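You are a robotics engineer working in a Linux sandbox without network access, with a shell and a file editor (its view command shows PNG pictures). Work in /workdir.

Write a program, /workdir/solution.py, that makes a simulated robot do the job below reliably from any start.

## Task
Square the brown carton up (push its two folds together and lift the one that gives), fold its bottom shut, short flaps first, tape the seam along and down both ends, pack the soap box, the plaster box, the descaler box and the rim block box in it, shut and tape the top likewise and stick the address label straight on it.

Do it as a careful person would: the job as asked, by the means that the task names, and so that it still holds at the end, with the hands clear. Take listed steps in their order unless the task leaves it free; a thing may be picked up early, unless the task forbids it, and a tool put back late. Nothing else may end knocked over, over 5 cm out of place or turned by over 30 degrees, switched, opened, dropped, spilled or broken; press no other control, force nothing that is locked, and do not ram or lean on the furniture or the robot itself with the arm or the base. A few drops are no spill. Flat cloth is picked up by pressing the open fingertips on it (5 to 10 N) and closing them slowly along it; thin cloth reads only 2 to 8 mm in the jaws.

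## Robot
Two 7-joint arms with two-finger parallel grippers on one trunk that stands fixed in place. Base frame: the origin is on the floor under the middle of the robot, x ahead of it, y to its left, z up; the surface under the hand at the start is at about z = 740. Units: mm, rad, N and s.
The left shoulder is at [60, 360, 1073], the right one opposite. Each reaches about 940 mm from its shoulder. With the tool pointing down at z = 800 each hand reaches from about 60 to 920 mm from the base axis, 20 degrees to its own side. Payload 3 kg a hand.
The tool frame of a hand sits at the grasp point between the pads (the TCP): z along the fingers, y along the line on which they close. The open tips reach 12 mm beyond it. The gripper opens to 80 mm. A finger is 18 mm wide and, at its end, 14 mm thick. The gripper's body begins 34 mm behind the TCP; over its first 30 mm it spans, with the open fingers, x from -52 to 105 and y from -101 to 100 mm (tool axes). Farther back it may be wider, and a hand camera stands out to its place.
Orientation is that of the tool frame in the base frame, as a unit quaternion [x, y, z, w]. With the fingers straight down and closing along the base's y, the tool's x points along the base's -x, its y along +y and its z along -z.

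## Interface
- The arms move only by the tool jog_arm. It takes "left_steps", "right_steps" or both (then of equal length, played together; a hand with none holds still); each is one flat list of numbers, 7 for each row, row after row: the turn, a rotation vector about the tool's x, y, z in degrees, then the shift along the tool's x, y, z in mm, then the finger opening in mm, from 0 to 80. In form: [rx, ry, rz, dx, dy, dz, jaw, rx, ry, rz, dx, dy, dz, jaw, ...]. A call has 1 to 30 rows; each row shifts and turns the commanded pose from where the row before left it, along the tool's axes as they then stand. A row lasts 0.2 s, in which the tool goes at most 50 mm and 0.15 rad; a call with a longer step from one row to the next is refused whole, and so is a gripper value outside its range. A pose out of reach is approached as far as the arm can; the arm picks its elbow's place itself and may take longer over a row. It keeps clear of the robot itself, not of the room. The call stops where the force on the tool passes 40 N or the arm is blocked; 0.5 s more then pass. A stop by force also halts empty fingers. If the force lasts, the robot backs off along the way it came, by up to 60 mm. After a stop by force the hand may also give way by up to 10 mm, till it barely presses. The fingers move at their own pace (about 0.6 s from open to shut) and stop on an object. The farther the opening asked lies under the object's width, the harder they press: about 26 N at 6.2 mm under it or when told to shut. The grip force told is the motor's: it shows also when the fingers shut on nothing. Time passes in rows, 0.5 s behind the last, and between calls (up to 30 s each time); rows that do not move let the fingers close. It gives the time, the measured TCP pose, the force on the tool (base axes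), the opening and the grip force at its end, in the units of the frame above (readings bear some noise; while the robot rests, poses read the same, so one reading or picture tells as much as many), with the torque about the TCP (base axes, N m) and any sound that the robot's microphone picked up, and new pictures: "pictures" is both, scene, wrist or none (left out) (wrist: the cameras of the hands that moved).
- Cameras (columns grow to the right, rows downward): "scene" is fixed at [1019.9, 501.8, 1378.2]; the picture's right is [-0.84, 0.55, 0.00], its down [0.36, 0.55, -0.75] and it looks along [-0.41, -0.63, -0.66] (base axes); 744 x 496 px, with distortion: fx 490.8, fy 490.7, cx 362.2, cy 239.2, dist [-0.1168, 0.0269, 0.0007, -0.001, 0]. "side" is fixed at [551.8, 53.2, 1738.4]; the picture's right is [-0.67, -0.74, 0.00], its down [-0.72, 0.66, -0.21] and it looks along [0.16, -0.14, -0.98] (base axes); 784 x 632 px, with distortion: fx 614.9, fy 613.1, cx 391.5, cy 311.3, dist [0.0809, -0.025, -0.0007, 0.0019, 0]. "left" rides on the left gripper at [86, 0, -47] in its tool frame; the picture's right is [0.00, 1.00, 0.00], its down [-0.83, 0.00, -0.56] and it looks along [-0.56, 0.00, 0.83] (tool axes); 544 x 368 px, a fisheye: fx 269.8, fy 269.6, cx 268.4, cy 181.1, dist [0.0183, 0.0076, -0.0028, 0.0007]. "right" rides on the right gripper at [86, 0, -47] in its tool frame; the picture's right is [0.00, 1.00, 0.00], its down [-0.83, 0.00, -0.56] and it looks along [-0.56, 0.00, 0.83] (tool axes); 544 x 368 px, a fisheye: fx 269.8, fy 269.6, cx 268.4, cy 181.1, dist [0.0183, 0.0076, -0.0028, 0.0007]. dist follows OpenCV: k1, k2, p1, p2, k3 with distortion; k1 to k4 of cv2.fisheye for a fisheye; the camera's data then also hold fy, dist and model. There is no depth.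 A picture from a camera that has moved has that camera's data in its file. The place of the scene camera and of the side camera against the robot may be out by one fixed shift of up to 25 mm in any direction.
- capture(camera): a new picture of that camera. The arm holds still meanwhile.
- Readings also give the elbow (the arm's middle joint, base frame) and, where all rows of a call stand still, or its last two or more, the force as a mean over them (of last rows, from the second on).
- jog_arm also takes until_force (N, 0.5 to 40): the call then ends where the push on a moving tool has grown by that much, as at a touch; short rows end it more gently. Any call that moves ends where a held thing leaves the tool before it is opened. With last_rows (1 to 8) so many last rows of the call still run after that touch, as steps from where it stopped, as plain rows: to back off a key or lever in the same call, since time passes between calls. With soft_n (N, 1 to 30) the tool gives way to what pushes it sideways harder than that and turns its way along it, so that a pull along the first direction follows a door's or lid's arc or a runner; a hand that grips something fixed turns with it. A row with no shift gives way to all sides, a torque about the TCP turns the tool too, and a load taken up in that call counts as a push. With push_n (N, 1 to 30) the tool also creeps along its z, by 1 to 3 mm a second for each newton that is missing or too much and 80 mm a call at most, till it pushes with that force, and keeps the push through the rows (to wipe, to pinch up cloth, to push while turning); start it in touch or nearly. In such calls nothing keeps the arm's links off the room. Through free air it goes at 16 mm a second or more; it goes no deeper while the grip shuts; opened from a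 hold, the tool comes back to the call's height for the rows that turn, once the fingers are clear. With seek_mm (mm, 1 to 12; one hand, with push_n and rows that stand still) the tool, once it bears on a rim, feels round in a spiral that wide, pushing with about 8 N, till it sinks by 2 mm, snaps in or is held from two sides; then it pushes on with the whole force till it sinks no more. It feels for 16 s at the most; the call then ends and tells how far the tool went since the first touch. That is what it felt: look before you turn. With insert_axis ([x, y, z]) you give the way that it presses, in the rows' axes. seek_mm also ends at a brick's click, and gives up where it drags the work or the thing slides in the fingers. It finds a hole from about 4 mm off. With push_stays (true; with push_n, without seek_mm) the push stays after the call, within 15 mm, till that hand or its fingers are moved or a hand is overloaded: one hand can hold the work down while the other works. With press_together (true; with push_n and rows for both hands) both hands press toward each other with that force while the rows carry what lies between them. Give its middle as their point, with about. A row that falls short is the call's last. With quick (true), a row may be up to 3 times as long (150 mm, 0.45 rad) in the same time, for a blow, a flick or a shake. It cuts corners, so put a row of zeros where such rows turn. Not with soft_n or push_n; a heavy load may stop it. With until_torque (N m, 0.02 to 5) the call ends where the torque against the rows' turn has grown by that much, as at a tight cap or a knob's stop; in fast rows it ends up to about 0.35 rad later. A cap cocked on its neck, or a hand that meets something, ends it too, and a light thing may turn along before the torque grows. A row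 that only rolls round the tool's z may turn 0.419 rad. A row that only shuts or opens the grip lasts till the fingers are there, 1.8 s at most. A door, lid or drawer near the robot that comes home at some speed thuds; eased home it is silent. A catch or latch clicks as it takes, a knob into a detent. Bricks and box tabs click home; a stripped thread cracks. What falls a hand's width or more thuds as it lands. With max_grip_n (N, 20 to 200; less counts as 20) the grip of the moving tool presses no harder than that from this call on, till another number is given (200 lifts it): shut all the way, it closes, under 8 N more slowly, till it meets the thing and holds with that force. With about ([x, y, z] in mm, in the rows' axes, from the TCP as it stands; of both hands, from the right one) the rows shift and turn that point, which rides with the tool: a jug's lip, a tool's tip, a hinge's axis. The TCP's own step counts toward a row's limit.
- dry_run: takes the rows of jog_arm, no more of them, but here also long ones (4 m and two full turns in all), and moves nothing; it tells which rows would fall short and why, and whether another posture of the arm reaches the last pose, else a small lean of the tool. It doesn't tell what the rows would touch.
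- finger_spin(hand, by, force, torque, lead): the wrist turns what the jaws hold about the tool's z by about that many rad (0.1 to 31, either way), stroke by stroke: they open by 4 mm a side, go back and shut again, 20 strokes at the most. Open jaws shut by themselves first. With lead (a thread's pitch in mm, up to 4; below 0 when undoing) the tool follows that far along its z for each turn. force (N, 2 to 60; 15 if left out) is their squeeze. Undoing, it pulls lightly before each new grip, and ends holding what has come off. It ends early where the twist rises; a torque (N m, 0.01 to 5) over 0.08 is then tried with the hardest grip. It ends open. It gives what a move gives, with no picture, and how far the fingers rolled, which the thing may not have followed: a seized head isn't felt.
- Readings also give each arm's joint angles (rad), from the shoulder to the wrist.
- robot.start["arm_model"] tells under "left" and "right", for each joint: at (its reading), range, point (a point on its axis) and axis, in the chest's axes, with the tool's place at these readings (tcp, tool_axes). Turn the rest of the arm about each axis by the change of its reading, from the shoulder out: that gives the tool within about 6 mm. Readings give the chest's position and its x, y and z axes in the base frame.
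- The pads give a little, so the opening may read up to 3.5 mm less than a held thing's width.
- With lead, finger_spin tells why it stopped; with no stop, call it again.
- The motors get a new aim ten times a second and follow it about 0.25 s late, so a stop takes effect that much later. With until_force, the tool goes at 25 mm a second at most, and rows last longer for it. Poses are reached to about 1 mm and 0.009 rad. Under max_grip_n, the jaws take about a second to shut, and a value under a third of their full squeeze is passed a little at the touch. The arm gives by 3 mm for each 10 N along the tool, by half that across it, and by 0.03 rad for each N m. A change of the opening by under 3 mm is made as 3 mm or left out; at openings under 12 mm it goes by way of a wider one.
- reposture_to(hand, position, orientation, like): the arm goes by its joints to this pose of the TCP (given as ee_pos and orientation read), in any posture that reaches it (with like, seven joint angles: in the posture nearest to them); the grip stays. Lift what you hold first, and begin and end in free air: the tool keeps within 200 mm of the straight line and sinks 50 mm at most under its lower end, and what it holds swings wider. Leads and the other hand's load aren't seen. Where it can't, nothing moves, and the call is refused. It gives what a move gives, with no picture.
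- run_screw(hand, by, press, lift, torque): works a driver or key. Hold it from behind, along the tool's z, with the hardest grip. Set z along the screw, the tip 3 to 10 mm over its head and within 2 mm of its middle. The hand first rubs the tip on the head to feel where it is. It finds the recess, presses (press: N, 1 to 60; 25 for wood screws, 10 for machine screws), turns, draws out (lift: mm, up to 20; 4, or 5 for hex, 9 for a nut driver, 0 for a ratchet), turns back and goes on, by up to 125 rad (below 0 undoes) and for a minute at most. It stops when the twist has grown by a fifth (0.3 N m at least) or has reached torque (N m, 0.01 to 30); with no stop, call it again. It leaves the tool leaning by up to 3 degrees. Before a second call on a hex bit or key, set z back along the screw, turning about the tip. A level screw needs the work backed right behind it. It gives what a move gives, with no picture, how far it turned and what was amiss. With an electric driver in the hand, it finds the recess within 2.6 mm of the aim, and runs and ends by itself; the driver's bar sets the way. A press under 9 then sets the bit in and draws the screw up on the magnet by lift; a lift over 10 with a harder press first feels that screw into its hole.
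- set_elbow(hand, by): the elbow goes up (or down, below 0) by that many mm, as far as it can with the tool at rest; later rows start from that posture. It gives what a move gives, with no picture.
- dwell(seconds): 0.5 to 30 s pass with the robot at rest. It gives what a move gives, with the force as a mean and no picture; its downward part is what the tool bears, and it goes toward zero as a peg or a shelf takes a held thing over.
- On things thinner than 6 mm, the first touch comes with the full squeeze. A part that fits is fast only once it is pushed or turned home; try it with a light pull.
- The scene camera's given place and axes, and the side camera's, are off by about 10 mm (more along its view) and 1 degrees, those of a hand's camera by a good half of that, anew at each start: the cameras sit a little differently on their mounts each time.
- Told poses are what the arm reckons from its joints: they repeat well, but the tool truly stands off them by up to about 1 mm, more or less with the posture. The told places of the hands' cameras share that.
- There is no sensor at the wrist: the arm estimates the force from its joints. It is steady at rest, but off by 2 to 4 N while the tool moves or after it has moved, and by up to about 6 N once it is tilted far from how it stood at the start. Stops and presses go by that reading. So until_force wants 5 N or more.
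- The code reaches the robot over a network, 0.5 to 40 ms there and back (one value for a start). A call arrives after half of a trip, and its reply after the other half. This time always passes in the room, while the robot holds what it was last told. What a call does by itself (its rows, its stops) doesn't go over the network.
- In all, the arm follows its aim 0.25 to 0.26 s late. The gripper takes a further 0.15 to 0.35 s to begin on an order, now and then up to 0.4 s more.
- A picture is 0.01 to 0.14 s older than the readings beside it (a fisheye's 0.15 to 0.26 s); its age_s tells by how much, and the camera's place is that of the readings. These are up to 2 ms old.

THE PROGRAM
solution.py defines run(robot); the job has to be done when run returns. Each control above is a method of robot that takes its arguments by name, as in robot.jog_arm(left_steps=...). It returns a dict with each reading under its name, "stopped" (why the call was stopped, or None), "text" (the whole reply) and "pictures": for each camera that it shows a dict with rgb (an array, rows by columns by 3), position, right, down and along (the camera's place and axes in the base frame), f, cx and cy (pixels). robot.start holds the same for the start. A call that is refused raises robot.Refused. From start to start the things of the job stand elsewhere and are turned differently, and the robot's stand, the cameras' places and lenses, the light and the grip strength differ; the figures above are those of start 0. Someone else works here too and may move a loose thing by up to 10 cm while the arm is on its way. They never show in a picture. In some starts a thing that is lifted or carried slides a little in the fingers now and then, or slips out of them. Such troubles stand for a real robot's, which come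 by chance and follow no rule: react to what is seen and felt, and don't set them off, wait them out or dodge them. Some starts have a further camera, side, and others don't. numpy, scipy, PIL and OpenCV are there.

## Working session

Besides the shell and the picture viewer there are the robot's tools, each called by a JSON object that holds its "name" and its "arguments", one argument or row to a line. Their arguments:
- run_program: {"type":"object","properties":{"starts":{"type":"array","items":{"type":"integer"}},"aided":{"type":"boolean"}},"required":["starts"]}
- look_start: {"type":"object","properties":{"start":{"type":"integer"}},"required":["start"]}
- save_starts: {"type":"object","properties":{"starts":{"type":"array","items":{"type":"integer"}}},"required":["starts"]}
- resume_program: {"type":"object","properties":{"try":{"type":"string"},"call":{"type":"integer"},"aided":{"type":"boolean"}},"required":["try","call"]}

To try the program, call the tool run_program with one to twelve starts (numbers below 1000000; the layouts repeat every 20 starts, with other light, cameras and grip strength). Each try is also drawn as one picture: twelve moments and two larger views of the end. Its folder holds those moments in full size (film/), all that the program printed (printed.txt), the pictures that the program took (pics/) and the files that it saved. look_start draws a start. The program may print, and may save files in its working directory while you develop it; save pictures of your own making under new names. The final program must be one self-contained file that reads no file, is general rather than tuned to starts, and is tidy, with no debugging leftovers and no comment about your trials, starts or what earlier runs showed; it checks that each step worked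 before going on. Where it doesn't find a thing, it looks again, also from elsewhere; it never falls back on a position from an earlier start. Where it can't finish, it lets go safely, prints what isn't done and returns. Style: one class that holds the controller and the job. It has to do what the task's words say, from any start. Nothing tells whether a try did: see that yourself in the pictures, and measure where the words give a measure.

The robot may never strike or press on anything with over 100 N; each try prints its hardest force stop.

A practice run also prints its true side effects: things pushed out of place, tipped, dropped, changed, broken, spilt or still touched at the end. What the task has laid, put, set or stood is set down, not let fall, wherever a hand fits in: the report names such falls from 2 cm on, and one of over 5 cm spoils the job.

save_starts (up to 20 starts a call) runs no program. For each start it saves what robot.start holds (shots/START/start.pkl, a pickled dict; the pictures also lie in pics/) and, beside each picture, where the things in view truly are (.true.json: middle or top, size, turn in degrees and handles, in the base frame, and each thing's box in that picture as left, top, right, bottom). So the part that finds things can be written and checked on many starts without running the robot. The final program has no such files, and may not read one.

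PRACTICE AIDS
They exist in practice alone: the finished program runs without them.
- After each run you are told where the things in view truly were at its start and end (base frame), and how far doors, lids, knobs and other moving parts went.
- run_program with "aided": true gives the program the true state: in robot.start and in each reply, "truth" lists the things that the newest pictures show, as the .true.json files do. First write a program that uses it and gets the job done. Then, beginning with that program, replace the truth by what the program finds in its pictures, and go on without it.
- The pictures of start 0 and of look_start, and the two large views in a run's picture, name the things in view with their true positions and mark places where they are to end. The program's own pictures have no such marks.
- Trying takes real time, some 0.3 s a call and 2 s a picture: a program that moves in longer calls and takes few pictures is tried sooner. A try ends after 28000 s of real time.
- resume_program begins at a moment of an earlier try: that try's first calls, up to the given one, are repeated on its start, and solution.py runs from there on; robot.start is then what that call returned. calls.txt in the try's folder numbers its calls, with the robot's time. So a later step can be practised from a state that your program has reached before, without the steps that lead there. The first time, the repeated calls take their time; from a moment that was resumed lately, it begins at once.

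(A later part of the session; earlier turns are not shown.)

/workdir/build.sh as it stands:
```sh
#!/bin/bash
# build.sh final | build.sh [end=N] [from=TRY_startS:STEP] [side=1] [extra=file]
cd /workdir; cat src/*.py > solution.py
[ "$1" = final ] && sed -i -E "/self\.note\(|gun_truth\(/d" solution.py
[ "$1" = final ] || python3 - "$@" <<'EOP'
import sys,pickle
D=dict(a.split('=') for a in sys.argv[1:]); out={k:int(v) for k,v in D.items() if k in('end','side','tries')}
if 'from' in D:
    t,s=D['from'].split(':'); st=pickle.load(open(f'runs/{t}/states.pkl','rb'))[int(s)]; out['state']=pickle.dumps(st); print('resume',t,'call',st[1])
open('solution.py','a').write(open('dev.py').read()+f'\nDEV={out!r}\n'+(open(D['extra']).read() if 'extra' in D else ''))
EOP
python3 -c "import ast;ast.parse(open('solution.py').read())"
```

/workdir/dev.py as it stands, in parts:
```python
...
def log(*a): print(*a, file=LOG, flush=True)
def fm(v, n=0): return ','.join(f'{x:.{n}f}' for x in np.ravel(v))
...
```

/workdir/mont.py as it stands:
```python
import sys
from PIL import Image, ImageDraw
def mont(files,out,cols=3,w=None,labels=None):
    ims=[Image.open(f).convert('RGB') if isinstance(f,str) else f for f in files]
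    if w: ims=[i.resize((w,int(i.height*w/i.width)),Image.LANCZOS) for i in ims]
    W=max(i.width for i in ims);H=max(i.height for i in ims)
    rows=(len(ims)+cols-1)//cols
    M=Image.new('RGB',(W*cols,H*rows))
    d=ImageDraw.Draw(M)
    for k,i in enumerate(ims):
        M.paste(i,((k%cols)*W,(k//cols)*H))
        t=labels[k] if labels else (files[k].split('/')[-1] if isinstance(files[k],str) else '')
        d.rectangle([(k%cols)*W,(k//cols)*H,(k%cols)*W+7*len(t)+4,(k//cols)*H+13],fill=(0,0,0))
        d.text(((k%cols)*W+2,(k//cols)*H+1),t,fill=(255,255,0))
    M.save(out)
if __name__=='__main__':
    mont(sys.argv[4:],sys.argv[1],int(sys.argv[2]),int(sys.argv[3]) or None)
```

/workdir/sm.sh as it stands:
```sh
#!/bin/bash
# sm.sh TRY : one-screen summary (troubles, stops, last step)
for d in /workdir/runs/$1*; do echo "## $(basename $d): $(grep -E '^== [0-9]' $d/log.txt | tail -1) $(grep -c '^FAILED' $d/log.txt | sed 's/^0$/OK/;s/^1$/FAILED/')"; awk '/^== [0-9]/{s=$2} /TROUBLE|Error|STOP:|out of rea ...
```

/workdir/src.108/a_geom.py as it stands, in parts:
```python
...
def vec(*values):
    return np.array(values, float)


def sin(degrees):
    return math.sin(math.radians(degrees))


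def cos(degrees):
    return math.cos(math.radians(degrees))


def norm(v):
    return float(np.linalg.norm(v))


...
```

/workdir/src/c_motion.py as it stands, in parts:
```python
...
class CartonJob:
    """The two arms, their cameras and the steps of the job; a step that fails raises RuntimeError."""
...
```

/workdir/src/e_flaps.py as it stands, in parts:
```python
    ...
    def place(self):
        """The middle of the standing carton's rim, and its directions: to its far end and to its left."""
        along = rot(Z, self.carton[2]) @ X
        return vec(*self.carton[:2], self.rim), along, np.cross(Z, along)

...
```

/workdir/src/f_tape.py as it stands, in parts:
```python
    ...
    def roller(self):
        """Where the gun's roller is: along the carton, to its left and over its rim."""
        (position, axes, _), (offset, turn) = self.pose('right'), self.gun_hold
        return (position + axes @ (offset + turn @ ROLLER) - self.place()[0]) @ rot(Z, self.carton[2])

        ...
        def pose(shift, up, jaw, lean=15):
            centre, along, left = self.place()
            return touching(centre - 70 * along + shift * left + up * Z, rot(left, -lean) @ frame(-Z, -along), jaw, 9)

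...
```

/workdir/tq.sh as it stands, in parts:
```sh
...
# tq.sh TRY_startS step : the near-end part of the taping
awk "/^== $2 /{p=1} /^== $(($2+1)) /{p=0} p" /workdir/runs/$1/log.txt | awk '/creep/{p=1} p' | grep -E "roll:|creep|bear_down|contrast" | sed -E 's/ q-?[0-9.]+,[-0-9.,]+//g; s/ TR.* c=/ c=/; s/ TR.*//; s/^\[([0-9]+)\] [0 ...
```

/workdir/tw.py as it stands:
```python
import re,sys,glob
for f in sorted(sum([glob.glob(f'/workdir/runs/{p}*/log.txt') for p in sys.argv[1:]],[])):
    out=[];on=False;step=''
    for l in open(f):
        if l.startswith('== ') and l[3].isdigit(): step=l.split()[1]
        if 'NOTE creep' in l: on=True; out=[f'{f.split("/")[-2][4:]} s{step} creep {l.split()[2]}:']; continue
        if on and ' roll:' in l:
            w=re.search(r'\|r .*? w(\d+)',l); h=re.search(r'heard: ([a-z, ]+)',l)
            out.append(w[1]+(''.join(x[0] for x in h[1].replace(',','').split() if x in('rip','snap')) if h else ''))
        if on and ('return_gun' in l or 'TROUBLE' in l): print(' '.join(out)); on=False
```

{"name": "run_program", "arguments": {
  "starts": [303,305,300,306,101,104],
  "aided": true
}}

```text
start 303: the program ran to its end; ended at 520 s after 237 calls; force stops 0; side effects: none; picture: runs/116_start303/film.png
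truly, at the start (base frame, mm): brown carton middle [738.0, -201.0, 742.0], turned -91.0 degrees; soap box middle [785.0, 3.0, 755.0], turned -68.0 degrees; brown carton inside top [693.0, -201.0, 828.0], turned -91.0 degrees; plaster box middle [767.0, 138.0, 753.0], turned -103.0 degrees; descaler box middle [666.0, 27.0, 757.0], turned -90.0 degrees; rim block box middle [640.0, 200.0, 756.0], turned -115.0 degrees; address label middle [895.0, 99.0, 815.0], turned -88.0 degrees; brown carton front bottom flap middle [644.0, -200.0, 742.0], turned to 0.0 degrees (shut 90.0, open 0.0); brown carton left bottom flap middle [648.0, -165.0, 749.0], turned to 0.0 degrees (shut 90.0, open 0.0); brown carton back bottom flap middle [641.0, -370.0, 752.0], turned to 0.0 degrees (shut 90.0, open 0.0); brown carton right bottom flap middle [644.0, -405.0, 745.0], turned to -0.0 degrees (shut 90.0, open 0.0); brown carton left wall middle [738.0, -166.0, 749.0], turned to 2.0 degrees (shut 90.0, open 0.0); brown carton back wall middle [734.0, -371.0, 752.0], turned to 178.0 degrees (shut 90.0, open 0.0); brown carton right wall middle [734.0, -407.0, 745.0], turned to 2.0 degrees (shut 90.0, open 0.0); brown carton left top flap middle [828.0, -168.0, 749.0], turned to 0.0 degrees (shut 90.0, open 0.0); brown carton front top flap middle [831.0, -203.0, 742.0], turned to 0.0 degrees (shut 90.0, open 0.0)
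truly, at the end (base frame, mm): brown carton middle [714.0, -101.0, 876.0], turned 158.0 degrees; soap box middle [785.0, 3.0, 755.0], turned -68.0 degrees; brown carton inside top [682.0, -182.0, 921.0], turned 158.0 degrees; plaster box middle [767.0, 138.0, 753.0], turned -103.0 degrees; descaler box middle [666.0, 27.0, 757.0], turned -90.0 degrees; rim block box middle [640.0, 200.0, 756.0], turned -115.0 degrees; address label middle [895.0, 99.0, 815.0], turned -88.0 degrees; brown carton back wall middle [645.0, -261.0, 876.0], turned to 91.6 degrees (shut 90.0, open 0.0); brown carton back bottom flap middle [661.0, -221.0, 927.0], turned to 90.2 degrees (shut 90.0, open 0.0); brown carton right bottom flap middle [606.0, -152.0, 923.0], turned to 90.0 degrees (shut 90.0, open 0.0); brown carton front bottom flap middle [698.0, -141.0, 927.0], turned to 90.3 degrees (shut 90.0, open 0.0); brown carton right wall middle [567.0, -135.0, 876.0], turned to 88.4 degrees (shut 90.0, open 0.0); brown carton left bottom flap middle [753.0, -210.0, 923.0], turned to 90.0 degrees (shut 90.0, open 0.0); brown carton back top flap middle [645.0, -259.0, 783.0], turned to 1.7 degrees (shut 90.0, open 0.0); brown carton left wall middle [792.0, -227.0, 876.0], turned to 88.4 degrees (shut 90.0, open 0.0); brown carton right top flap middle [568.0, -135.0, 787.0], turned to 1.2 degrees (shut 90.0, open 0.0)
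truly, parts that move: brown carton front bottom flap turns from 90 (shut) to 0 (open) degrees: 0 at the start, -0.4 to 90.3 on the way, 90.3 at the end; brown carton left bottom flap turns from 90 (shut) to 0 (open) degrees: 0 at the start, 0 to 125.8 on the way, 90 at the end; brown carton back bottom flap turns from 90 (shut) to 0 (open) degrees: 0 at the start, 0 to 90.3 on the way, 90.2 at the end; brown carton right bottom flap turns from 90 (shut) to 0 (open) degrees: -0 at the start, -0 to 141.1 on the way, 90 at the end; brown carton left wall turns from 90 (shut) to 0 (open) degrees: 2 at the start, 2 to 126.4 on the way, 88.4 at the end; brown carton back wall turns from 90 (shut) to 0 (open) degrees: 178 at the start, 53.6 to 178 on the way, 91.6 at the end; brown carton right wall turns from 90 (shut) to 0 (open) degrees: 2 at the start, 2 to 126.4 on the way, 88.4 at the end; brown carton left top flap turns from 90 (shut) to 0 (open) degrees: 0 at the start, 0 to 0 on the way, 0 at the end
Trouble: the tape does not cover the seam and both ends

start 305: the program ran to its end; ended at 353 s after 159 calls; force stops 0; side effects: none; picture: runs/116_start305/film.png
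truly, at the start (base frame, mm): brown carton middle [751.0, -165.0, 742.0], turned -107.0 degrees; soap box middle [765.0, 46.0, 755.0], turned -81.0 degrees; brown carton inside top [708.0, -152.0, 828.0], turned -107.0 degrees; plaster box middle [757.0, 210.0, 753.0], turned -95.0 degrees; descaler box middle [644.0, 52.0, 757.0], turned -124.0 degrees; rim block box middle [666.0, 182.0, 756.0], turned -79.0 degrees; address label middle [883.0, 73.0, 815.0], turned -61.0 degrees; brown carton back bottom flap middle [612.0, -300.0, 752.0], turned to 0.0 degrees (shut 90.0, open 0.0); brown carton right bottom flap middle [605.0, -334.0, 745.0], turned to -0.0 degrees (shut 90.0, open 0.0); brown carton front bottom flap middle [661.0, -137.0, 742.0], turned to 0.0 degrees (shut 90.0, open 0.0); brown carton left bottom flap middle [675.0, -105.0, 749.0], turned to 0.0 degrees (shut 90.0, open 0.0); brown carton back wall middle [702.0, -327.0, 752.0], turned to 178.0 degrees (shut 90.0, open 0.0); brown carton right wall middle [691.0, -361.0, 745.0], turned to 2.0 degrees (shut 90.0, open 0.0); brown carton left wall middle [761.0, -131.0, 749.0], turned to 2.0 degrees (shut 90.0, open 0.0); brown carton back top flap middle [791.0, -354.0, 752.0], turned to 0.0 degrees (shut 90.0, open 0.0); brown carton right top flap middle [777.0, -387.0, 745.0], turned to -0.0 degrees (shut 90.0, open 0.0)
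truly, at the end (base frame, mm): brown carton middle [710.0, -106.0, 876.0], turned 158.0 degrees; soap box middle [765.0, 46.0, 755.0], turned -81.0 degrees; brown carton inside top [677.0, -187.0, 921.0], turned 158.0 degrees; plaster box middle [757.0, 210.0, 753.0], turned -95.0 degrees; descaler box middle [644.0, 52.0, 757.0], turned -124.0 degrees; rim block box middle [666.0, 182.0, 756.0], turned -79.0 degrees; address label middle [883.0, 73.0, 815.0], turned -61.0 degrees; brown carton back bottom flap middle [655.0, -225.0, 927.0], turned to 90.2 degrees (shut 90.0, open 0.0); brown carton back wall middle [639.0, -265.0, 876.0], turned to 92.3 degrees (shut 90.0, open 0.0); brown carton right bottom flap middle [601.0, -158.0, 923.0], turned to 90.0 degrees (shut 90.0, open 0.0); brown carton front bottom flap middle [694.0, -146.0, 927.0], turned to 90.3 degrees (shut 90.0, open 0.0); brown carton left bottom flap middle [748.0, -213.0, 923.0], turned to 90.0 degrees (shut 90.0, open 0.0); brown carton right wall middle [561.0, -141.0, 876.0], turned to 87.7 degrees (shut 90.0, open 0.0); brown carton back top flap middle [640.0, -264.0, 783.0], turned to 1.3 degrees (shut 90.0, open 0.0); brown carton left wall middle [787.0, -231.0, 876.0], turned to 87.7 degrees (shut 90.0, open 0.0); brown carton front top flap middle [709.0, -107.0, 783.0], turned to 0.6 degrees (shut 90.0, open 0.0)
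truly, parts that move: brown carton back bottom flap turns from 90 (shut) to 0 (open) degrees: 0 at the start, -1 to 90.3 on the way, 90.2 at the end; brown carton right bottom flap turns from 90 (shut) to 0 (open) degrees: -0 at the start, -0 to 138.5 on the way, 90 at the end; brown carton front bottom flap turns from 90 (shut) to 0 (open) degrees: 0 at the start, -0.8 to 90.3 on the way, 90.3 at the end; brown carton left bottom flap turns from 90 (shut) to 0 (open) degrees: 0 at the start, 0 to 126.8 on the way, 90 at the end; brown carton back wall turns from 90 (shut) to 0 (open) degrees: 178 at the start, 53.1 to 178 on the way, 92.3 at the end; brown carton right wall turns from 90 (shut) to 0 (open) degrees: 2 at the start, 2 to 126.9 on the way, 87.7 at the end; brown carton left wall turns from 90 (shut) to 0 (open) degrees: 2 at the start, 2 to 126.9 on the way, 87.7 at the end; brown carton back top flap turns from 90 (shut) to 0 (open) degrees: 0 at the start, -1.4 to 1.9 on the way, 1.3 at the end

start 300: the program ran to its end; ended at 355 s after 159 calls; force stops 0; side effects: none; picture: runs/116_start300/film.png
truly, at the start (base frame, mm): brown carton middle [680.0, -180.0, 742.0], turned -81.0 degrees; soap box middle [728.0, 57.0, 755.0], turned -89.0 degrees; brown carton inside top [636.0, -187.0, 828.0], turned -81.0 degrees; plaster box middle [777.0, 214.0, 753.0], turned -114.0 degrees; descaler box middle [619.0, 26.0, 757.0], turned -101.0 degrees; rim block box middle [644.0, 204.0, 756.0], turned -86.0 degrees; address label middle [892.0, 103.0, 815.0], turned -102.0 degrees; brown carton back bottom flap middle [614.0, -363.0, 752.0], turned to 0.0 degrees (shut 90.0, open 0.0); brown carton back wall middle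 [707.0, -348.0, 752.0], turned to 178.0 degrees (shut 90.0, open 0.0); brown carton front bottom flap middle [588.0, -195.0, 742.0], turned to 0.0 degrees (shut 90.0, open 0.0); brown carton left bottom flap middle [586.0, -160.0, 749.0], turned to 0.0 degrees (shut 90.0, open 0.0); brown carton left wall middle [675.0, -146.0, 749.0], turned to 2.0 degrees (shut 90.0, open 0.0); brown carton back top flap middle [800.0, -333.0, 752.0], turned to 0.0 degrees (shut 90.0, open 0.0); brown carton front top flap middle [773.0, -166.0, 742.0], turned to 0.0 degrees (shut 90.0, open 0.0); brown carton left top flap middle [763.0, -131.0, 749.0], turned to 0.0 degrees (shut 90.0, open 0.0); red tape gun middle [784.0, -586.0, 769.0], turned 10.0 degrees
truly, at the end (base frame, mm): brown carton middle [716.0, -102.0, 876.0], turned 161.0 degrees; soap box middle [728.0, 57.0, 755.0], turned -89.0 degrees; brown carton inside top [688.0, -184.0, 921.0], turned 161.0 degrees; plaster box middle [777.0, 214.0, 753.0], turned -114.0 degrees; descaler box middle [619.0, 26.0, 757.0], turned -101.0 degrees; rim block box middle [644.0, 204.0, 756.0], turned -86.0 degrees; address label middle [892.0, 103.0, 815.0], turned -102.0 degrees; brown carton back wall middle [654.0, -264.0, 876.0], turned to 92.2 degrees (shut 90.0, open 0.0); brown carton back bottom flap middle [668.0, -223.0, 927.0], turned to 90.2 degrees (shut 90.0, open 0.0); brown carton right bottom flap middle [610.0, -159.0, 923.0], turned to 90.0 degrees (shut 90.0, open 0.0); brown carton front bottom flap middle [702.0, -143.0, 927.0], turned to 90.3 degrees (shut 90.0, open 0.0); brown carton right wall middle [570.0, -143.0, 876.0], turned to 87.8 degrees (shut 90.0, open 0.0); brown carton left bottom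 flap middle [760.0, -207.0, 923.0], turned to 90.0 degrees (shut 90.0, open 0.0); brown carton back top flap middle [654.0, -263.0, 783.0], turned to 0.7 degrees (shut 90.0, open 0.0); brown carton left wall middle [800.0, -223.0, 876.0], turned to 87.8 degrees (shut 90.0, open 0.0); brown carton front top flap middle [716.0, -103.0, 783.0], turned to 1.3 degrees (shut 90.0, open 0.0)
truly, parts that move: brown carton back bottom flap turns from 90 (shut) to 0 (open) degrees: 0 at the start, -1.6 to 90.3 on the way, 90.2 at the end; brown carton back wall turns from 90 (shut) to 0 (open) degrees: 178 at the start, 53.2 to 178 on the way, 92.2 at the end; brown carton front bottom flap turns from 90 (shut) to 0 (open) degrees: 0 at the start, -1.2 to 90.3 on the way, 90.3 at the end; brown carton left bottom flap turns from 90 (shut) to 0 (open) degrees: 0 at the start, 0 to 127.2 on the way, 90 at the end; brown carton left wall turns from 90 (shut) to 0 (open) degrees: 2 at the start, 2 to 126.8 on the way, 87.8 at the end; brown carton back top flap turns from 90 (shut) to 0 (open) degrees: 0 at the start, -1.4 to 2.1 on the way, 0.7 at the end; brown carton front top flap turns from 90 (shut) to 0 (open) degrees: 0 at the start, 0 to 2.2 on the way, 1.3 at the end; brown carton left top flap turns from 90 (shut) to 0 (open) degrees: 0 at the start, 0 to 0 on the way, 0 at the end

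start 306: the program ran to its end; ended at 395 s after 181 calls; force stops 0; side effects: none; picture: runs/116_start306/film.png
truly, at the start (base frame, mm): brown carton middle [759.0, -212.0, 742.0], turned -95.0 degrees; soap box middle [704.0, 48.0, 755.0], turned -94.0 degrees; brown carton inside top [715.0, -208.0, 828.0], turned -95.0 degrees; plaster box middle [789.0, 116.0, 753.0], turned -88.0 degrees; descaler box middle [613.0, 24.0, 757.0], turned -91.0 degrees; rim block box middle [670.0, 204.0, 756.0], turned -65.0 degrees; address label middle [897.0, 140.0, 815.0], turned -66.0 degrees; brown carton front bottom flap middle [666.0, -203.0, 742.0], turned to 0.0 degrees (shut 90.0, open 0.0); brown carton left bottom flap middle [673.0, -169.0, 749.0], turned to 0.0 degrees (shut 90.0, open 0.0); brown carton back bottom flap middle [650.0, -372.0, 752.0], turned to 0.0 degrees (shut 90.0, open 0.0); brown carton left wall middle [762.0, -177.0, 749.0], turned to 2.0 degrees (shut 90.0, open 0.0); brown carton back wall middle [743.0, -381.0, 752.0], turned to 178.0 degrees (shut 90.0, open 0.0)
truly, at the end (base frame, mm): brown carton middle [726.0, -107.0, 876.0], turned 161.0 degrees; soap box middle [704.0, 48.0, 755.0], turned -94.0 degrees; brown carton inside top [697.0, -189.0, 921.0], turned 161.0 degrees; plaster box middle [789.0, 116.0, 753.0], turned -88.0 degrees; descaler box middle [613.0, 24.0, 757.0], turned -91.0 degrees; rim block box middle [670.0, 204.0, 756.0], turned -65.0 degrees; address label middle [897.0, 140.0, 815.0], turned -66.0 degrees; brown carton back bottom flap middle [677.0, -228.0, 927.0], turned to 90.2 degrees (shut 90.0, open 0.0); brown carton back wall middle [662.0, -269.0, 876.0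], turned to 92.3 degrees (shut 90.0, open 0.0); brown carton right bottom flap middle [620.0, -163.0, 923.0], turned to 90.0 degrees (shut 90.0, open 0.0); brown carton front bottom flap middle [712.0, -148.0, 927.0], turned to 90.3 degrees (shut 90.0, open 0.0); brown carton left bottom flap middle [769.0, -213.0, 923.0], turned to 90.0 degrees (shut 90.0, open 0.0); brown carton right wall middle [579.0, -148.0, 876.0], turned to 87.7 degrees (shut 90.0, open 0.0); brown carton back top flap middle [663.0, -268.0, 783.0], turned to 0.9 degrees (shut 90.0, open 0.0); brown carton left wall middle [809.0, -229.0, 876.0], turned to 87.7 degrees (shut 90.0, open 0.0); brown carton right top flap middle [580.0, -148.0, 787.0], turned to 1.2 degrees (shut 90.0, open 0.0)
truly, parts that move: brown carton front bottom flap turns from 90 (shut) to 0 (open) degrees: 0 at the start, -0.1 to 90.3 on the way, 90.3 at the end; brown carton left bottom flap turns from 90 (shut) to 0 (open) degrees: 0 at the start, 0 to 132.2 on the way, 90 at the end; brown carton back bottom flap turns from 90 (shut) to 0 (open) degrees: 0 at the start, -0.7 to 90.3 on the way, 90.2 at the end; brown carton left wall turns from 90 (shut) to 0 (open) degrees: 2 at the start, 2 to 126.7 on the way, 87.7 at the end; brown carton back wall turns from 90 (shut) to 0 (open) degrees: 178 at the start, 53.3 to 178 on the way, 92.3 at the end; brown carton back top flap turns from 90 (shut) to 0 (open) degrees: 0 at the start, -1.3 to 2 on the way, 0.9 at the end; brown carton front top flap turns from 90 (shut) to 0 (open) degrees: 0 at the start, 0 to 1.8 on the way, 0.4 at the end; brown carton right bottom flap turns from 90 (shut) to 0 (open) degrees: -0 at the start, -0.1 to 133.8 on the way, 90 at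 the end
Trouble: stopped in row 6 (right hand): the held thing left the tool; the commanded pose is now the measured one

start 101: the program ran to its end; ended at 360 s after 159 calls; force stops 0; side effects: none; picture: runs/116_start101/film.png
truly, at the start (base frame, mm): brown carton middle [718.0, -209.0, 742.0], turned -72.0 degrees; soap box middle [816.0, 4.0, 755.0], turned -110.0 degrees; brown carton inside top [675.0, -223.0, 828.0], turned -72.0 degrees; plaster box middle [777.0, 166.0, 753.0], turned -106.0 degrees; descaler box middle [682.0, 33.0, 757.0], turned -87.0 degrees; rim block box middle [655.0, 186.0, 756.0], turned -81.0 degrees; address label middle [916.0, 106.0, 815.0], turned -103.0 degrees; brown carton left bottom flap middle [621.0, -203.0, 749.0], turned to 0.0 degrees (shut 90.0, open 0.0); brown carton front bottom flap middle [628.0, -238.0, 742.0], turned to 0.0 degrees (shut 90.0, open 0.0); label feeder middle [942.0, 100.0, 777.0], turned -103.0 degrees; brown carton left wall middle [707.0, -176.0, 749.0], turned to 2.0 degrees (shut 90.0, open 0.0); brown carton back bottom flap middle [679.0, -400.0, 752.0], turned to 0.0 degrees (shut 90.0, open 0.0); brown carton right bottom flap middle [693.0, -432.0, 745.0], turned to -0.0 degrees (shut 90.0, open 0.0); brown carton left top flap middle [793.0, -149.0, 749.0], turned to 0.0 degrees (shut 90.0, open 0.0); brown carton back wall middle [769.0, -371.0, 752.0], turned to 178.0 degrees (shut 90.0, open 0.0); brown carton front top flap middle [807.0, -181.0, 742.0], turned to 0.0 degrees (shut 90.0, open 0.0)
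truly, at the end (base frame, mm): brown carton middle [717.0, -106.0, 876.0], turned 160.0 degrees; soap box middle [816.0, 4.0, 755.0], turned -110.0 degrees; brown carton inside top [687.0, -188.0, 921.0], turned 160.0 degrees; plaster box middle [777.0, 166.0, 753.0], turned -106.0 degrees; descaler box middle [612.0, 84.0, 757.0], turned -85.0 degrees; rim block box middle [655.0, 186.0, 756.0], turned -81.0 degrees; address label middle [916.0, 106.0, 815.0], turned -103.0 degrees; brown carton back bottom flap middle [666.0, -226.0, 927.0], turned to 90.2 degrees (shut 90.0, open 0.0); brown carton back wall middle [651.0, -267.0, 876.0], turned to 92.2 degrees (shut 90.0, open 0.0); brown carton right bottom flap middle [610.0, -161.0, 923.0], turned to 90.0 degrees (shut 90.0, open 0.0); brown carton front bottom flap middle [702.0, -147.0, 927.0], turned to 90.3 degrees (shut 90.0, open 0.0); brown carton left bottom flap middle [759.0, -212.0, 923.0], turned to 90.0 degrees (shut 90.0, open 0.0); brown carton right wall middle [570.0, -145.0, 876.0], turned to 87.8 degrees (shut 90.0, open 0.0); brown carton back top flap middle [652.0, -266.0, 783.0], turned to 1.8 degrees (shut 90.0, open 0.0); brown carton left wall middle [799.0, -229.0, 876.0], turned to 87.8 degrees (shut 90.0, open 0.0); brown carton front top flap middle [717.0, -106.0, 783.0], turned to 0.3 degrees (shut 90.0, open 0.0)
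truly, parts that move: brown carton left bottom flap turns from 90 (shut) to 0 (open) degrees: 0 at the start, 0 to 128.3 on the way, 90 at the end; brown carton front bottom flap turns from 90 (shut) to 0 (open) degrees: 0 at the start, 0 to 90.3 on the way, 90.3 at the end; brown carton left wall turns from 90 (shut) to 0 (open) degrees: 2 at the start, 2 to 126.5 on the way, 87.8 at the end; brown carton back bottom flap turns from 90 (shut) to 0 (open) degrees: 0 at the start, -0.8 to 90.3 on the way, 90.2 at the end; brown carton right bottom flap turns from 90 (shut) to 0 (open) degrees: -0 at the start, -0.1 to 134.2 on the way, 90 at the end; brown carton left top flap turns from 90 (shut) to 0 (open) degrees: 0 at the start, 0 to 0 on the way, 0 at the end; brown carton back wall turns from 90 (shut) to 0 (open) degrees: 178 at the start, 53.5 to 178 on the way, 92.2 at the end; brown carton front top flap turns from 90 (shut) to 0 (open) degrees: 0 at the start, -0.1 to 1.7 on the way, 0.3 at the end

start 104: the program ran to its end; ended at 303 s after 142 calls; force stops 0; side effects: none; picture: runs/116_start104/film.png
truly, at the start (base frame, mm): brown carton middle [705.0, -167.0, 742.0], turned -78.0 degrees; soap box middle [725.0, 38.0, 755.0], turned -60.0 degrees; brown carton inside top [661.0, -176.0, 828.0], turned -78.0 degrees; plaster box middle [792.0, 183.0, 753.0], turned -109.0 degrees; descaler box middle [621.0, 26.0, 757.0], turned -116.0 degrees; rim block box middle [675.0, 163.0, 756.0], turned -75.0 degrees; address label middle [895.0, 44.0, 815.0], turned -108.0 degrees; brown carton front bottom flap middle [613.0, -186.0, 742.0], turned to 0.0 degrees (shut 90.0, open 0.0); brown carton back bottom flap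 middle [649.0, -353.0, 752.0], turned to 0.0 degrees (shut 90.0, open 0.0); brown carton left bottom flap middle [609.0, -151.0, 749.0], turned to 0.0 degrees (shut 90.0, open 0.0); brown carton right bottom flap middle [660.0, -386.0, 745.0], turned to -0.0 degrees (shut 90.0, open 0.0); brown carton back wall middle [741.0, -333.0, 752.0], turned to 178.0 degrees (shut 90.0, open 0.0); brown carton left wall middle [697.0, -132.0, 749.0], turned to 2.0 degrees (shut 90.0, open 0.0); brown carton right wall middle [748.0, -367.0, 745.0], turned to 2.0 degrees (shut 90.0, open 0.0); brown carton left top flap middle [785.0, -113.0, 749.0], turned to 0.0 degrees (shut 90.0, open 0.0); brown carton front top flap middle [796.0, -147.0, 742.0], turned to 0.0 degrees (shut 90.0, open 0.0)
truly, at the end (base frame, mm): brown carton middle [686.0, -93.0, 876.0], turned 161.0 degrees; soap box middle [725.0, 38.0, 755.0], turned -60.0 degrees; brown carton inside top [659.0, -175.0, 921.0], turned 161.0 degrees; plaster box middle [792.0, 183.0, 753.0], turned -109.0 degrees; descaler box middle [621.0, 26.0, 757.0], turned -116.0 degrees; rim block box middle [675.0, 163.0, 756.0], turned -75.0 degrees; address label middle [895.0, 44.0, 815.0], turned -108.0 degrees; brown carton back bottom flap middle [634.0, -227.0, 959.0], turned to 42.9 degrees (shut 90.0, open 0.0); brown carton front bottom flap middle [678.0, -118.0, 961.0], turned to 38.1 degrees (shut 90.0, open 0.0); brown carton back wall middle [625.0, -255.0, 876.0], turned to 92.3 degrees (shut 90.0, open 0.0); brown carton right bottom flap middle [580.0, -150.0, 924.0], turned to 88.7 degrees (shut 90.0, open 0.0); brown carton left bottom flap middle [731.0, -198.0, 924.0], turned to 88.6 degrees (shut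 90.0, open 0.0); brown carton right wall middle [540.0, -135.0, 876.0], turned to 87.7 degrees (shut 90.0, open 0.0); brown carton back top flap middle [625.0, -255.0, 783.0], turned to -0.1 degrees (shut 90.0, open 0.0); brown carton left wall middle [771.0, -213.0, 876.0], turned to 87.7 degrees (shut 90.0, open 0.0); brown carton front top flap middle [686.0, -94.0, 783.0], turned to 0.9 degrees (shut 90.0, open 0.0)
truly, parts that move: brown carton front bottom flap turns from 90 (shut) to 0 (open) degrees: 0 at the start, -0.1 to 87.2 on the way, 38.1 at the end; brown carton back bottom flap turns from 90 (shut) to 0 (open) degrees: 0 at the start, -0.6 to 87.4 on the way, 42.9 at the end; brown carton left bottom flap turns from 90 (shut) to 0 (open) degrees: 0 at the start, 0 to 130.1 on the way, 88.6 at the end; brown carton right bottom flap turns from 90 (shut) to 0 (open) degrees: -0 at the start, -0 to 137.4 on the way, 88.7 at the end; brown carton back wall turns from 90 (shut) to 0 (open) degrees: 178 at the start, 53.2 to 178 on the way, 92.3 at the end; brown carton left wall turns from 90 (shut) to 0 (open) degrees: 2 at the start, 2 to 126.8 on the way, 87.7 at the end; brown carton right wall turns from 90 (shut) to 0 (open) degrees: 2 at the start, 2 to 126.8 on the way, 87.7 at the end; brown carton left top flap turns from 90 (shut) to 0 (open) degrees: 0 at the start, 0 to 0 on the way, 0 at the end
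Trouble: stopped in row 17 (right hand): the held thing left the tool; the commanded pose is now the measured one
Trouble: the tape gun is not to be seen
```

```bash
cd /workdir; ./sm.sh 116; python3 tw.py 116; grep -E "contrast" runs/116_start303/log.txt | cut -c1-130; tail -30 runs/116_start104/log.txt | sed -E 's/ TR .*//' | cut -c1-190
```

```text
## 116_start101: == 4 tape the bottom OK
## 116_start104: == 4 tape the bottom FAILED
  s4 [110] 246s roll:1055 STOP:row 17 (right hand): the held thing left the tool; the commanded pose is now the measured one |r 715,-410,1140 F1,-1,-0 w0 ! heard: thud
  s4 TROUBLE row 17 (right hand): the held thing left the tool; the commanded pose is now the measured one
  s4 TROUBLE the tape gun is not to be seen
## 116_start300: == 4 tape the bottom OK
## 116_start303: == 4 tape the bottom OK
  s4 TROUBLE the tape does not cover the seam and both ends
## 116_start305: == 4 tape the bottom OK
## 116_start306: == 4 tape the bottom OK
  s4 [98] 210s take_gun:1037 STOP:row 6 (right hand): the held thing left the tool; the commanded pose is now the measured one |r 743,-609,849 F2,-1,-2 w0
  s4 TROUBLE row 6 (right hand): the held thing left the tool; the commanded pose is now the measured one
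start101 s4 creep 8.7: 22rrr 23rrr 24rr 22 22 22r 22 22r 22 22r 22 22 22 22 24 24 24s 22 22
start300 s4 creep 5.3: 22rrr 23rrrr 23rr 22 22 22r 22 23r 23 24r 24 25 25 26 27 27 27s 24 22
start303 s4 creep 11.0: 22rrr 24rrr 24rr 22 22 22 22 23 23 24sr 24 26 27 27 27s 24 22
start303 s4 creep 11.5: 22rrr 24rrr 24rr 22 22 23 23 24 24 25r 25 27 27 28 29 29 28s 24 22
start305 s4 creep 12.0: 22rrr 24rrr 24rr 22 22 23 23 24 24 25r 25 27 27 27 28 28 28s 24 22
start306 s4 creep 5.3: 22rrr 23rrr 23rr 22 22 22r 22 22r 22 22 22 22r 22 22 22 22 22 22s 22 22
  NOTE contrast 26.7,26.7,25.3,24.1,26.1,25.7,26.6,25.2,26.7,27.8,28.4,26.6,29.5,28.4,30.9,29.1,27.3,27.4
  NOTE contrast 1.6,1.0,0.5,0.4,0.9,0.9,0.1,0.4,0.5,0.9,0.4,1.9,12.5,43.0,75.5,90.7,94.1,91.6
  NOTE contrast 59.8,59.9,58.8,54.7,49.9,51.1,47.5,46.9,43.6,41.3,40.5,39.7,37.6,35.6
  NOTE contrast 25.5,25.0,23.9,25.3,25.5,23.7,26.2,27.9,23.7,24.6,26.6,27.3,25.8,30.5,31.3,29.7,24.9,25.9
  NOTE contrast 92.8,88.2,90.1,88.9,90.2,88.5,86.0,86.9,88.7,90.6,89.5,89.5,87.6,90.0,90.1,91.7,95.1,90.2
  NOTE contrast 59.1,57.8,54.4,50.1,50.8,49.1,47.6,46.0,44.4,42.8,39.8,37.9,36.4,35.7
[116] 255s review:861 |l 560,-1,1126 F0,1,-1 w80 q0.4,0.2,0.2,1.7,-0.0,1.3,-0.1 |r 560,-330,1126 F-1,-2,1 w80 q-0.4,-0.2,0.5,2.1,0.1,1.2,-0.8
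[117] 255s review:862 |l 560,-1,1126 F-1,1,-1 w80 q0.4,0.2,0.2,1.7,-0.1,1.3,-0.1 |r 560,-330,1126 F-1,-2,1 w80 q-0.4,-0.2,0.5,2.1,0.1,1.2,-0.8
  FIT33 locate:854 brown 666.0,-146.8,-17.8,86.8,42.3,85.1,38.7,86.1 q0.71 from 665,-146,-18,88,42,86,38,86
[118] 262s rest:656 |l 600,90,1060 F-0,-0,0 w80 q0.3,0.2,0.1,1.9,-0.0,1.1,0.5 |r 600,-420,1060 F-1,-2,1 w80 q-0.5,0.0,0.4,2.1,0.0,1.0,-0.1
[119] 263s repose:649 |r 600,-420,1060 F-0,-1,0 w80 q-0.5,0.0,0.4,2.1,0.0,1.0,-0.1
[120] 264s rest:656 |l 600,90,1060 F-1,0,-0 w80 q0.3,0.2,0.1,1.9,-0.0,1.1,0.5 |r 600,-420,1060 F-1,-1,1 w80 q-0.5,-0.0,0.4,2.1,0.0,1.0,-0.1
[121] 265s repose:649 |r 600,-420,1060 F-1,-1,1 w80 q-0.5,-0.0,0.4,2.1,0.0,1.0,-0.1
[122] 270s straighten:885 |l 656,2,940 F-1,2,-2 w80 q0.0,0.7,0.4,1.6,0.8,1.0,-2.0 |r 570,-262,939 F1,-1,1 w80 q-0.2,0.1,0.2,2.4,1.3,0.9,-2.3
[123] 271s straighten:887 |l 649,-22,898 F-1,4,-0 w80 q0.1,0.7,0.4,1.6,0.8,0.9,-2.0 |r 579,-238,898 F-1,-1,1 w80 q-0.2,0.2,0.3,2.4,1.4,0.8,-2.4
[124] 273s straighten:888 |l 647,-31,898 F2,13,-0 w80 q0.1,0.7,0.4,1.6,0.8,0.9,-2.0 |r 584,-229,898 F-3,-12,-0 w80 q-0.2,0.3,0.3,2.3,1.4,0.8,-2.4
[125] 275s straighten:889 |l 640,-58,898 F3,15,-1 w80 q0.1,0.8,0.4,1.6,0.8,0.9,-2.0 |r 573,-254,899 F-4,-11,0 w80 q-0.2,0.2,0.2,2.4,1.4,0.8,-2.4
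[126] 276s straighten:890 |l 642,-49,898 F-1,1,-1 w80 q0.1,0.8,0.4,1.6,0.8,0.9,-2.0 |r 568,-265,898 F-1,-0,-1 w80 q-0.2,0.2,0.2,2.4,1.4,0.8,-2.4
[127] 278s straighten:891 |l 655,-12,1068 F-0,1,0 w80 q0.0,0.5,0.4,1.6,0.8,1.2,-1.8 |r 555,-303,1069 F0,-1,0 w80 q-0.3,-0.2,0.1,2.4,1.1,1.1,-2.0
[128] 282s rest:656 |l 600,90,1059 F0,0,-2 w80 q0.4,0.2,0.1,1.9,-0.0,1.1,0.5 |r 600,-420,1060 F-0,-1,1 w80 q-0.5,0.0,0.4,2.1,-0.0,1.0,-0.1
[129] 283s repose:649 |r 600,-420,1060 F-0,-1,1 w80 q-0.5,-0.0,0.4,2.1,-0.0,1.0,-0.1
[130] 285s review:861 |l 560,-0,1125 F-0,3,-1 w80 q0.4,0.2,0.2,1.7,-0.0,1.3,-0.1 |r 560,-330,1127 F-0,-0,1 w80 q-0.3,-0.2,0.4,2.1,0.1,1.2,-0.8
[131] 286s review:862 |l 560,-0,1126 F0,1,-1 w80 q0.4,0.2,0.2,1.7,-0.0,1.3,-0.1 |r 560,-330,1127 F-0,-0,1 w80 q-0.3,-0.2,0.4,2.1,0.1,1.2,-0.8
  FIT39 locate:854 brown 656.3,-175.0,-18.4,87.0,42.5,101.3,39.0,89.7 q0.83 from 656,-175,-18,87,43,99,39,91
[132] 293s rest:656 |l 600,89,1060 F-0,2,-0 w80 q0.3,0.2,0.1,1.9,-0.0,1.1,0.5 |r 600,-420,1060 F0,-1,2 w80 q-0.4,-0.0,0.3,2.1,0.0,1.0,-0.1
[133] 294s find_gun:997 |r 600,-480,1010 F-0,-1,1 w80 q-0.5,0.2,0.3,2.0,-0.0,1.2,0.1
[134] 295s find_gun:998 |r 600,-480,1010 F-0,-1,1 w80 q-0.5,0.2,0.3,2.0,-0.0,1.2,0.1
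[135] 296s find_gun:997 |r 661,-560,990 F0,-1,2 w80 q-0.6,0.4,0.3,1.7,-0.2,1.2,-0.5
[136] 297s find_gun:998 |r 660,-560,990 F1,-1,2 w80 q-0.6,0.4,0.3,1.7,-0.2,1.2,-0.5
  NOTE TROUBLE the tape gun is not to be seen
[137] 298s withdraw:1566 |l 600,90,1080 F-1,-1,-2 w80 q0.3,0.2,0.1,1.8,-0.0,1.1,0.5
[138] 300s withdraw:1566 |r 663,-558,1047 F-0,-2,1 w80 q-0.6,0.4,0.3,1.6,-0.2,1.3,-0.5
[139] 301s withdraw:1567 |l 600,90,1080 F-1,-0,-1 w80 q0.3,0.2,0.1,1.8,-0.0,1.1,0.5 |r 663,-559,1047 F-0,-2,1 w80 q-0.6,0.4,0.3,1.6,-0.2,1.3,-0.5
[140] 302s rest:656 |l 601,90,1059 F-1,3,1 w80 q0.3,0.2,0.1,1.9,-0.0,1.1,0.5 |r 599,-420,1059 F0,-1,0 w80 q-0.5,-0.0,0.4,2.1,-0.0,1.0,-0.1
[141] 303s repose:649 |r 599,-420,1060 F-1,-1,1 w80 q-0.5,0.0,0.4,2.1,-0.0,1.0,-0.1
FAILED gave up
```

```bash
cd /workdir; P=runs/116_start104/pics; ls $P | grep png | tail -5; python3 mont.py v/a.png 3 520 $(ls $P/*.png | tail -3)
```

```text
165_left.png
165_right.png
169_right.png
171_right.png
177_scene.png
```

View /workdir/runs/116_start104/film.png

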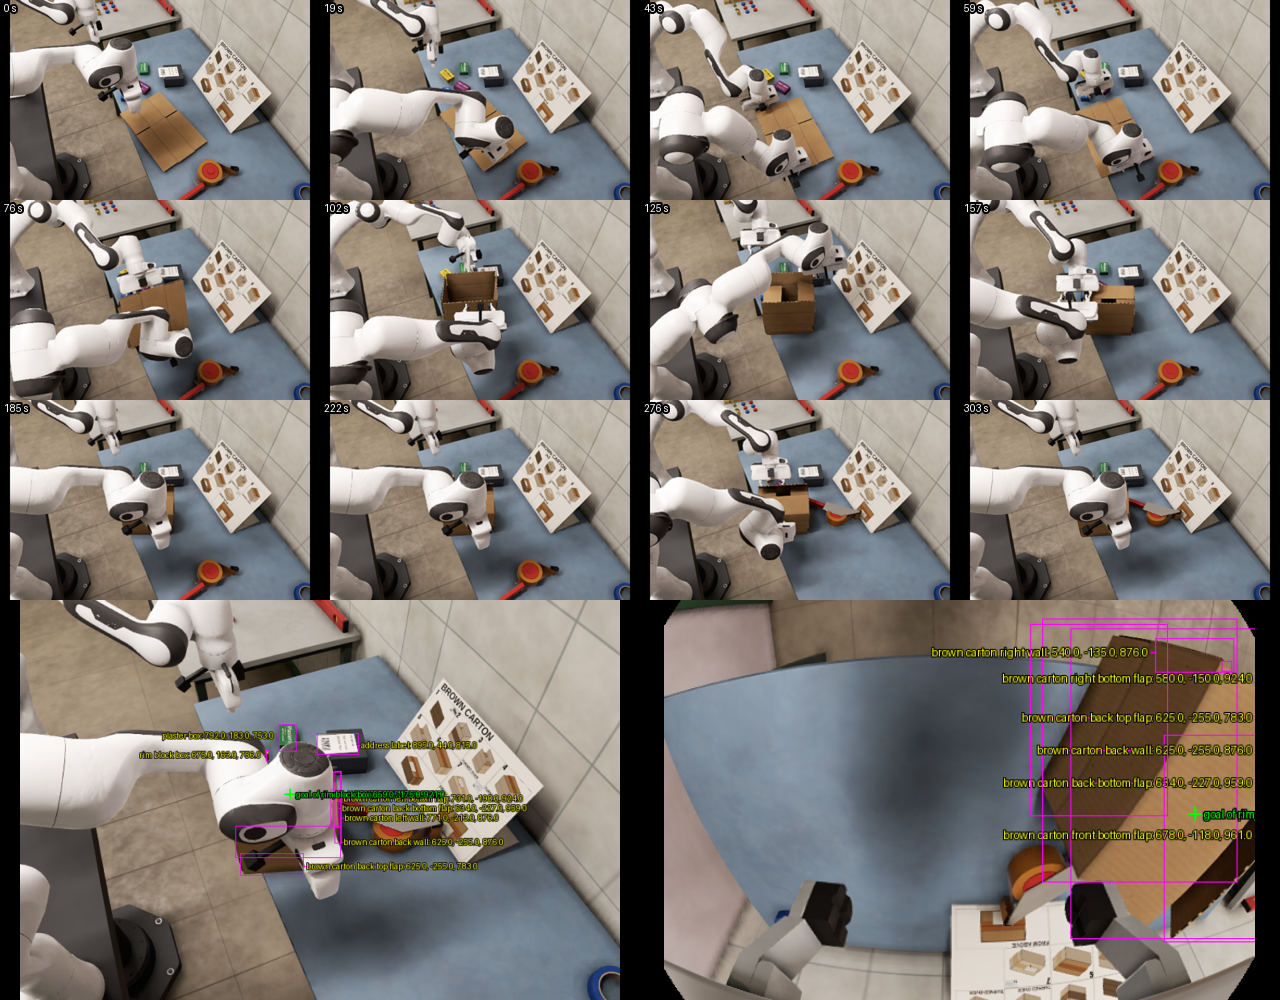

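```bash
cd /workdir; for f in runs/*/log.txt; do grep -H "held thing left" $f | grep -v TROUBLE | sed -E 's/runs\///; s/\/log.txt:/ /; s/the commanded pose is now the measured one//; s/: the held thing left the tool;//; s/ F-?[0-9]+,-?[0-9]+,-?[0-9]+//g; s/ q-?[0-9.]+,[-0-9.,]+//g; s/ TR .*//; s/STOP:stopped in//' | cut -c1-130; done | awk '$1>"070"'; echo; grep -c "held thing" runs/095*/printed.txt runs/108*/printed.txt | grep -v ":0"; grep "held thing" runs/095*/printed.txt runs/108*/printed.txt | cut -c1-90
```

```text
078_start0 [174] 389s take_box:1244  row 6 (left hand)  |l 643,204,885 w28
078_start1 [356] 786s return_gun:1053  row 8 (right hand)  |r 741,-611,847 w0
078_start3 [166] 354s take_gun:936  row 5 (right hand)  |r 747,-604,836 w0
078_start6 [94] 196s take_gun:936  row 5 (right hand)  |r 744,-610,832 w0
078_start6 [328] 714s take_gun:936  row 4 (right hand)  |r 746,-608,823 w0
087_start8 [176] 384s take_box:1365  row 8 (left hand)  |l 675,163,941 w22 ! heard: thud
091_start104 [108] 244s take_gun:1021  row 10 (right hand)  |r 743,-610,917 w0
091_start108 [205] 448s take_box:1366  row 4 (left hand)  |l 676,163,856 w30
116_start104 [110] 246s roll:1055  row 17 (right hand)  |r 715,-410,1140 w0 ! heard: thud
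116_start306 [98] 210s take_gun:1037  row 6 (right hand)  |r 743,-609,849 w0

runs/095_start200/printed.txt:1
runs/108_start300/printed.txt:1
runs/108_start306/printed.txt:1
runs/095_start200/printed.txt:Trouble: stopped in row 4 (left hand): the held thing left t
runs/108_start300/printed.txt:Trouble: stopped in row 1 (left hand): the held thing left t
runs/108_start306/printed.txt:Trouble: stopped in row 25 (right hand): the held thing left
```

```bash
cd /workdir; awk '/creep/{p=1} p' runs/116_start303/log.txt | grep -E "roll:" | head -16 | sed -E 's/ TR.* c=/ c=/' | cut -c1-150; python3 -c "
exec(open('k1.py').read()); print(ARM['right'].lo,ARM['right'].hi)"
```

```text
[122] 269s roll:1055 |r 678,-175,1141 F-1,-3,8 w22 q-0.6,0.1,0.7,2.1,1.6,0.9,0.9 ! heard: rip, rip, rip c=680.0,-180.5
[127] 285s roll:1055 |r 517,-108,1107 F-0,-4,4 w24 q-0.4,-0.5,0.8,2.6,2.2,1.0,0.2 ! heard: rip, rip, rip c=680.0,-180.5
[128] 288s roll:1055 |r 458,-85,1090 F-1,-2,-2 w24 q-0.3,-0.6,0.8,2.8,2.4,1.0,0.1 ! heard: rip, rip c=680.0,-180.5
[129] 291s roll:1055 |r 390,-55,1038 F-4,-4,-5 w22 q-0.2,-0.8,1.1,2.9,2.8,1.0,-0.3 c=680.0,-180.5
[130] 292s roll:1055 |r 399,-59,1038 F-4,-3,-6 w22 q-0.3,-0.8,1.1,2.9,2.8,1.0,-0.3 c=680.0,-180.5
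[131] 294s roll:1055 |r 405,-62,1038 F-2,-3,-6 w22 q-0.3,-0.8,1.1,2.9,2.8,1.0,-0.3 c=680.0,-180.5
[132] 295s roll:1055 |r 399,-59,1026 F0,-1,-6 w22 q-0.3,-0.7,1.1,2.9,2.8,1.0,-0.3 c=680.0,-180.5
[133] 298s roll:1055 |r 404,-61,1027 F-1,-3,-6 w23 q-0.3,-0.7,1.1,2.9,2.8,1.0,-0.3 c=680.0,-180.5
[134] 299s roll:1055 |r 400,-60,1016 F-3,-2,-6 w23 q-0.4,-0.7,1.2,2.9,2.9,1.1,-0.4 c=680.0,-180.5
[135] 302s roll:1055 |r 404,-61,1016 F-2,-3,-6 w24 q-0.4,-0.7,1.2,2.9,2.8,1.1,-0.4 ! heard: snap, rip c=680.0,-180.5
[136] 303s roll:1055 |r 399,-59,1008 F-2,-3,-5 w24 q-0.3,-0.6,1.1,2.9,2.9,1.1,-0.5 c=680.0,-180.5
[137] 306s roll:1055 |r 404,-61,1008 F-1,-3,-6 w26 q-0.3,-0.6,1.1,2.9,2.8,1.1,-0.6 c=680.0,-180.5
[138] 308s roll:1055 |r 425,-69,1005 F-8,-1,-6 w27 q-0.4,-0.5,1.1,2.9,2.8,1.1,-0.6 c=680.0,-180.5
[139] 310s roll:1055 |r 442,-77,1026 F-4,-3,-6 w27 q-0.4,-0.5,1.0,2.8,2.6,1.0,-0.4 c=680.0,-180.5
[140] 312s roll:1055 |r 467,-88,1049 F-4,-1,-6 w27 q-0.4,-0.5,0.9,2.8,2.4,1.0,-0.1 ! heard: snap c=680.0,-180.5
[141] 314s roll:1055 |r 427,-71,1088 F-1,-4,-6 w24 q-0.2,-0.7,0.8,2.8,2.4,0.9,0.2 c=680.0,-180.5
[-2.86 -1.73 -2.86  0.1  -2.86 -0.58 -3.65] [2.86 1.73 2.86 3.04 2.86 3.12 2.08]
```

```bash
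cd /workdir; cat > x7.py <<'EOF'
_roll=CartonJob.roll
def roll(s,*path,step=4):
    h=''
    for i,pt in enumerate(path):
        h+=_roll(s,pt,step=step)
        if pt[0]<-100 and (i==len(path)-1 or (i==1 and pt==path[0])):
            T={t['name']:t for c in ('scene','right') for t in s.robot.r.capture(camera=c).get('truth') or []}; NOW['n']+=2
            t=T.get('red tape gun')
            if t:
                centre,along,left=s.place(); B=np.c_[along,left,Z]
                C,H=(vec(*t['centre'])-centre)@B,(vec(*t['handles'][0])-centre)@B
                a=math.atan2(C[2]-H[2],C[0]-H[0])-math.atan2(17,88); ex,ey=vec(math.cos(a),0,math.sin(a)),vec(-math.sin(a),0,math.cos(a))
                log('   GUN aim',fm(pt),'believed',fm(s.roller()),'true',fm(C+141.5*ex-50.5*ey),'tilt',fm(-math.degrees(a)),'len',fm(norm(C-H),1),'w',fm(s.pose('right')[2],1),h[-20:])
    return h
CartonJob.roll=roll
EOF
./build.sh from=116_start303:4 end=5 tries=1 extra=x7.py
```

```text
resume 116_start303 call 87
```

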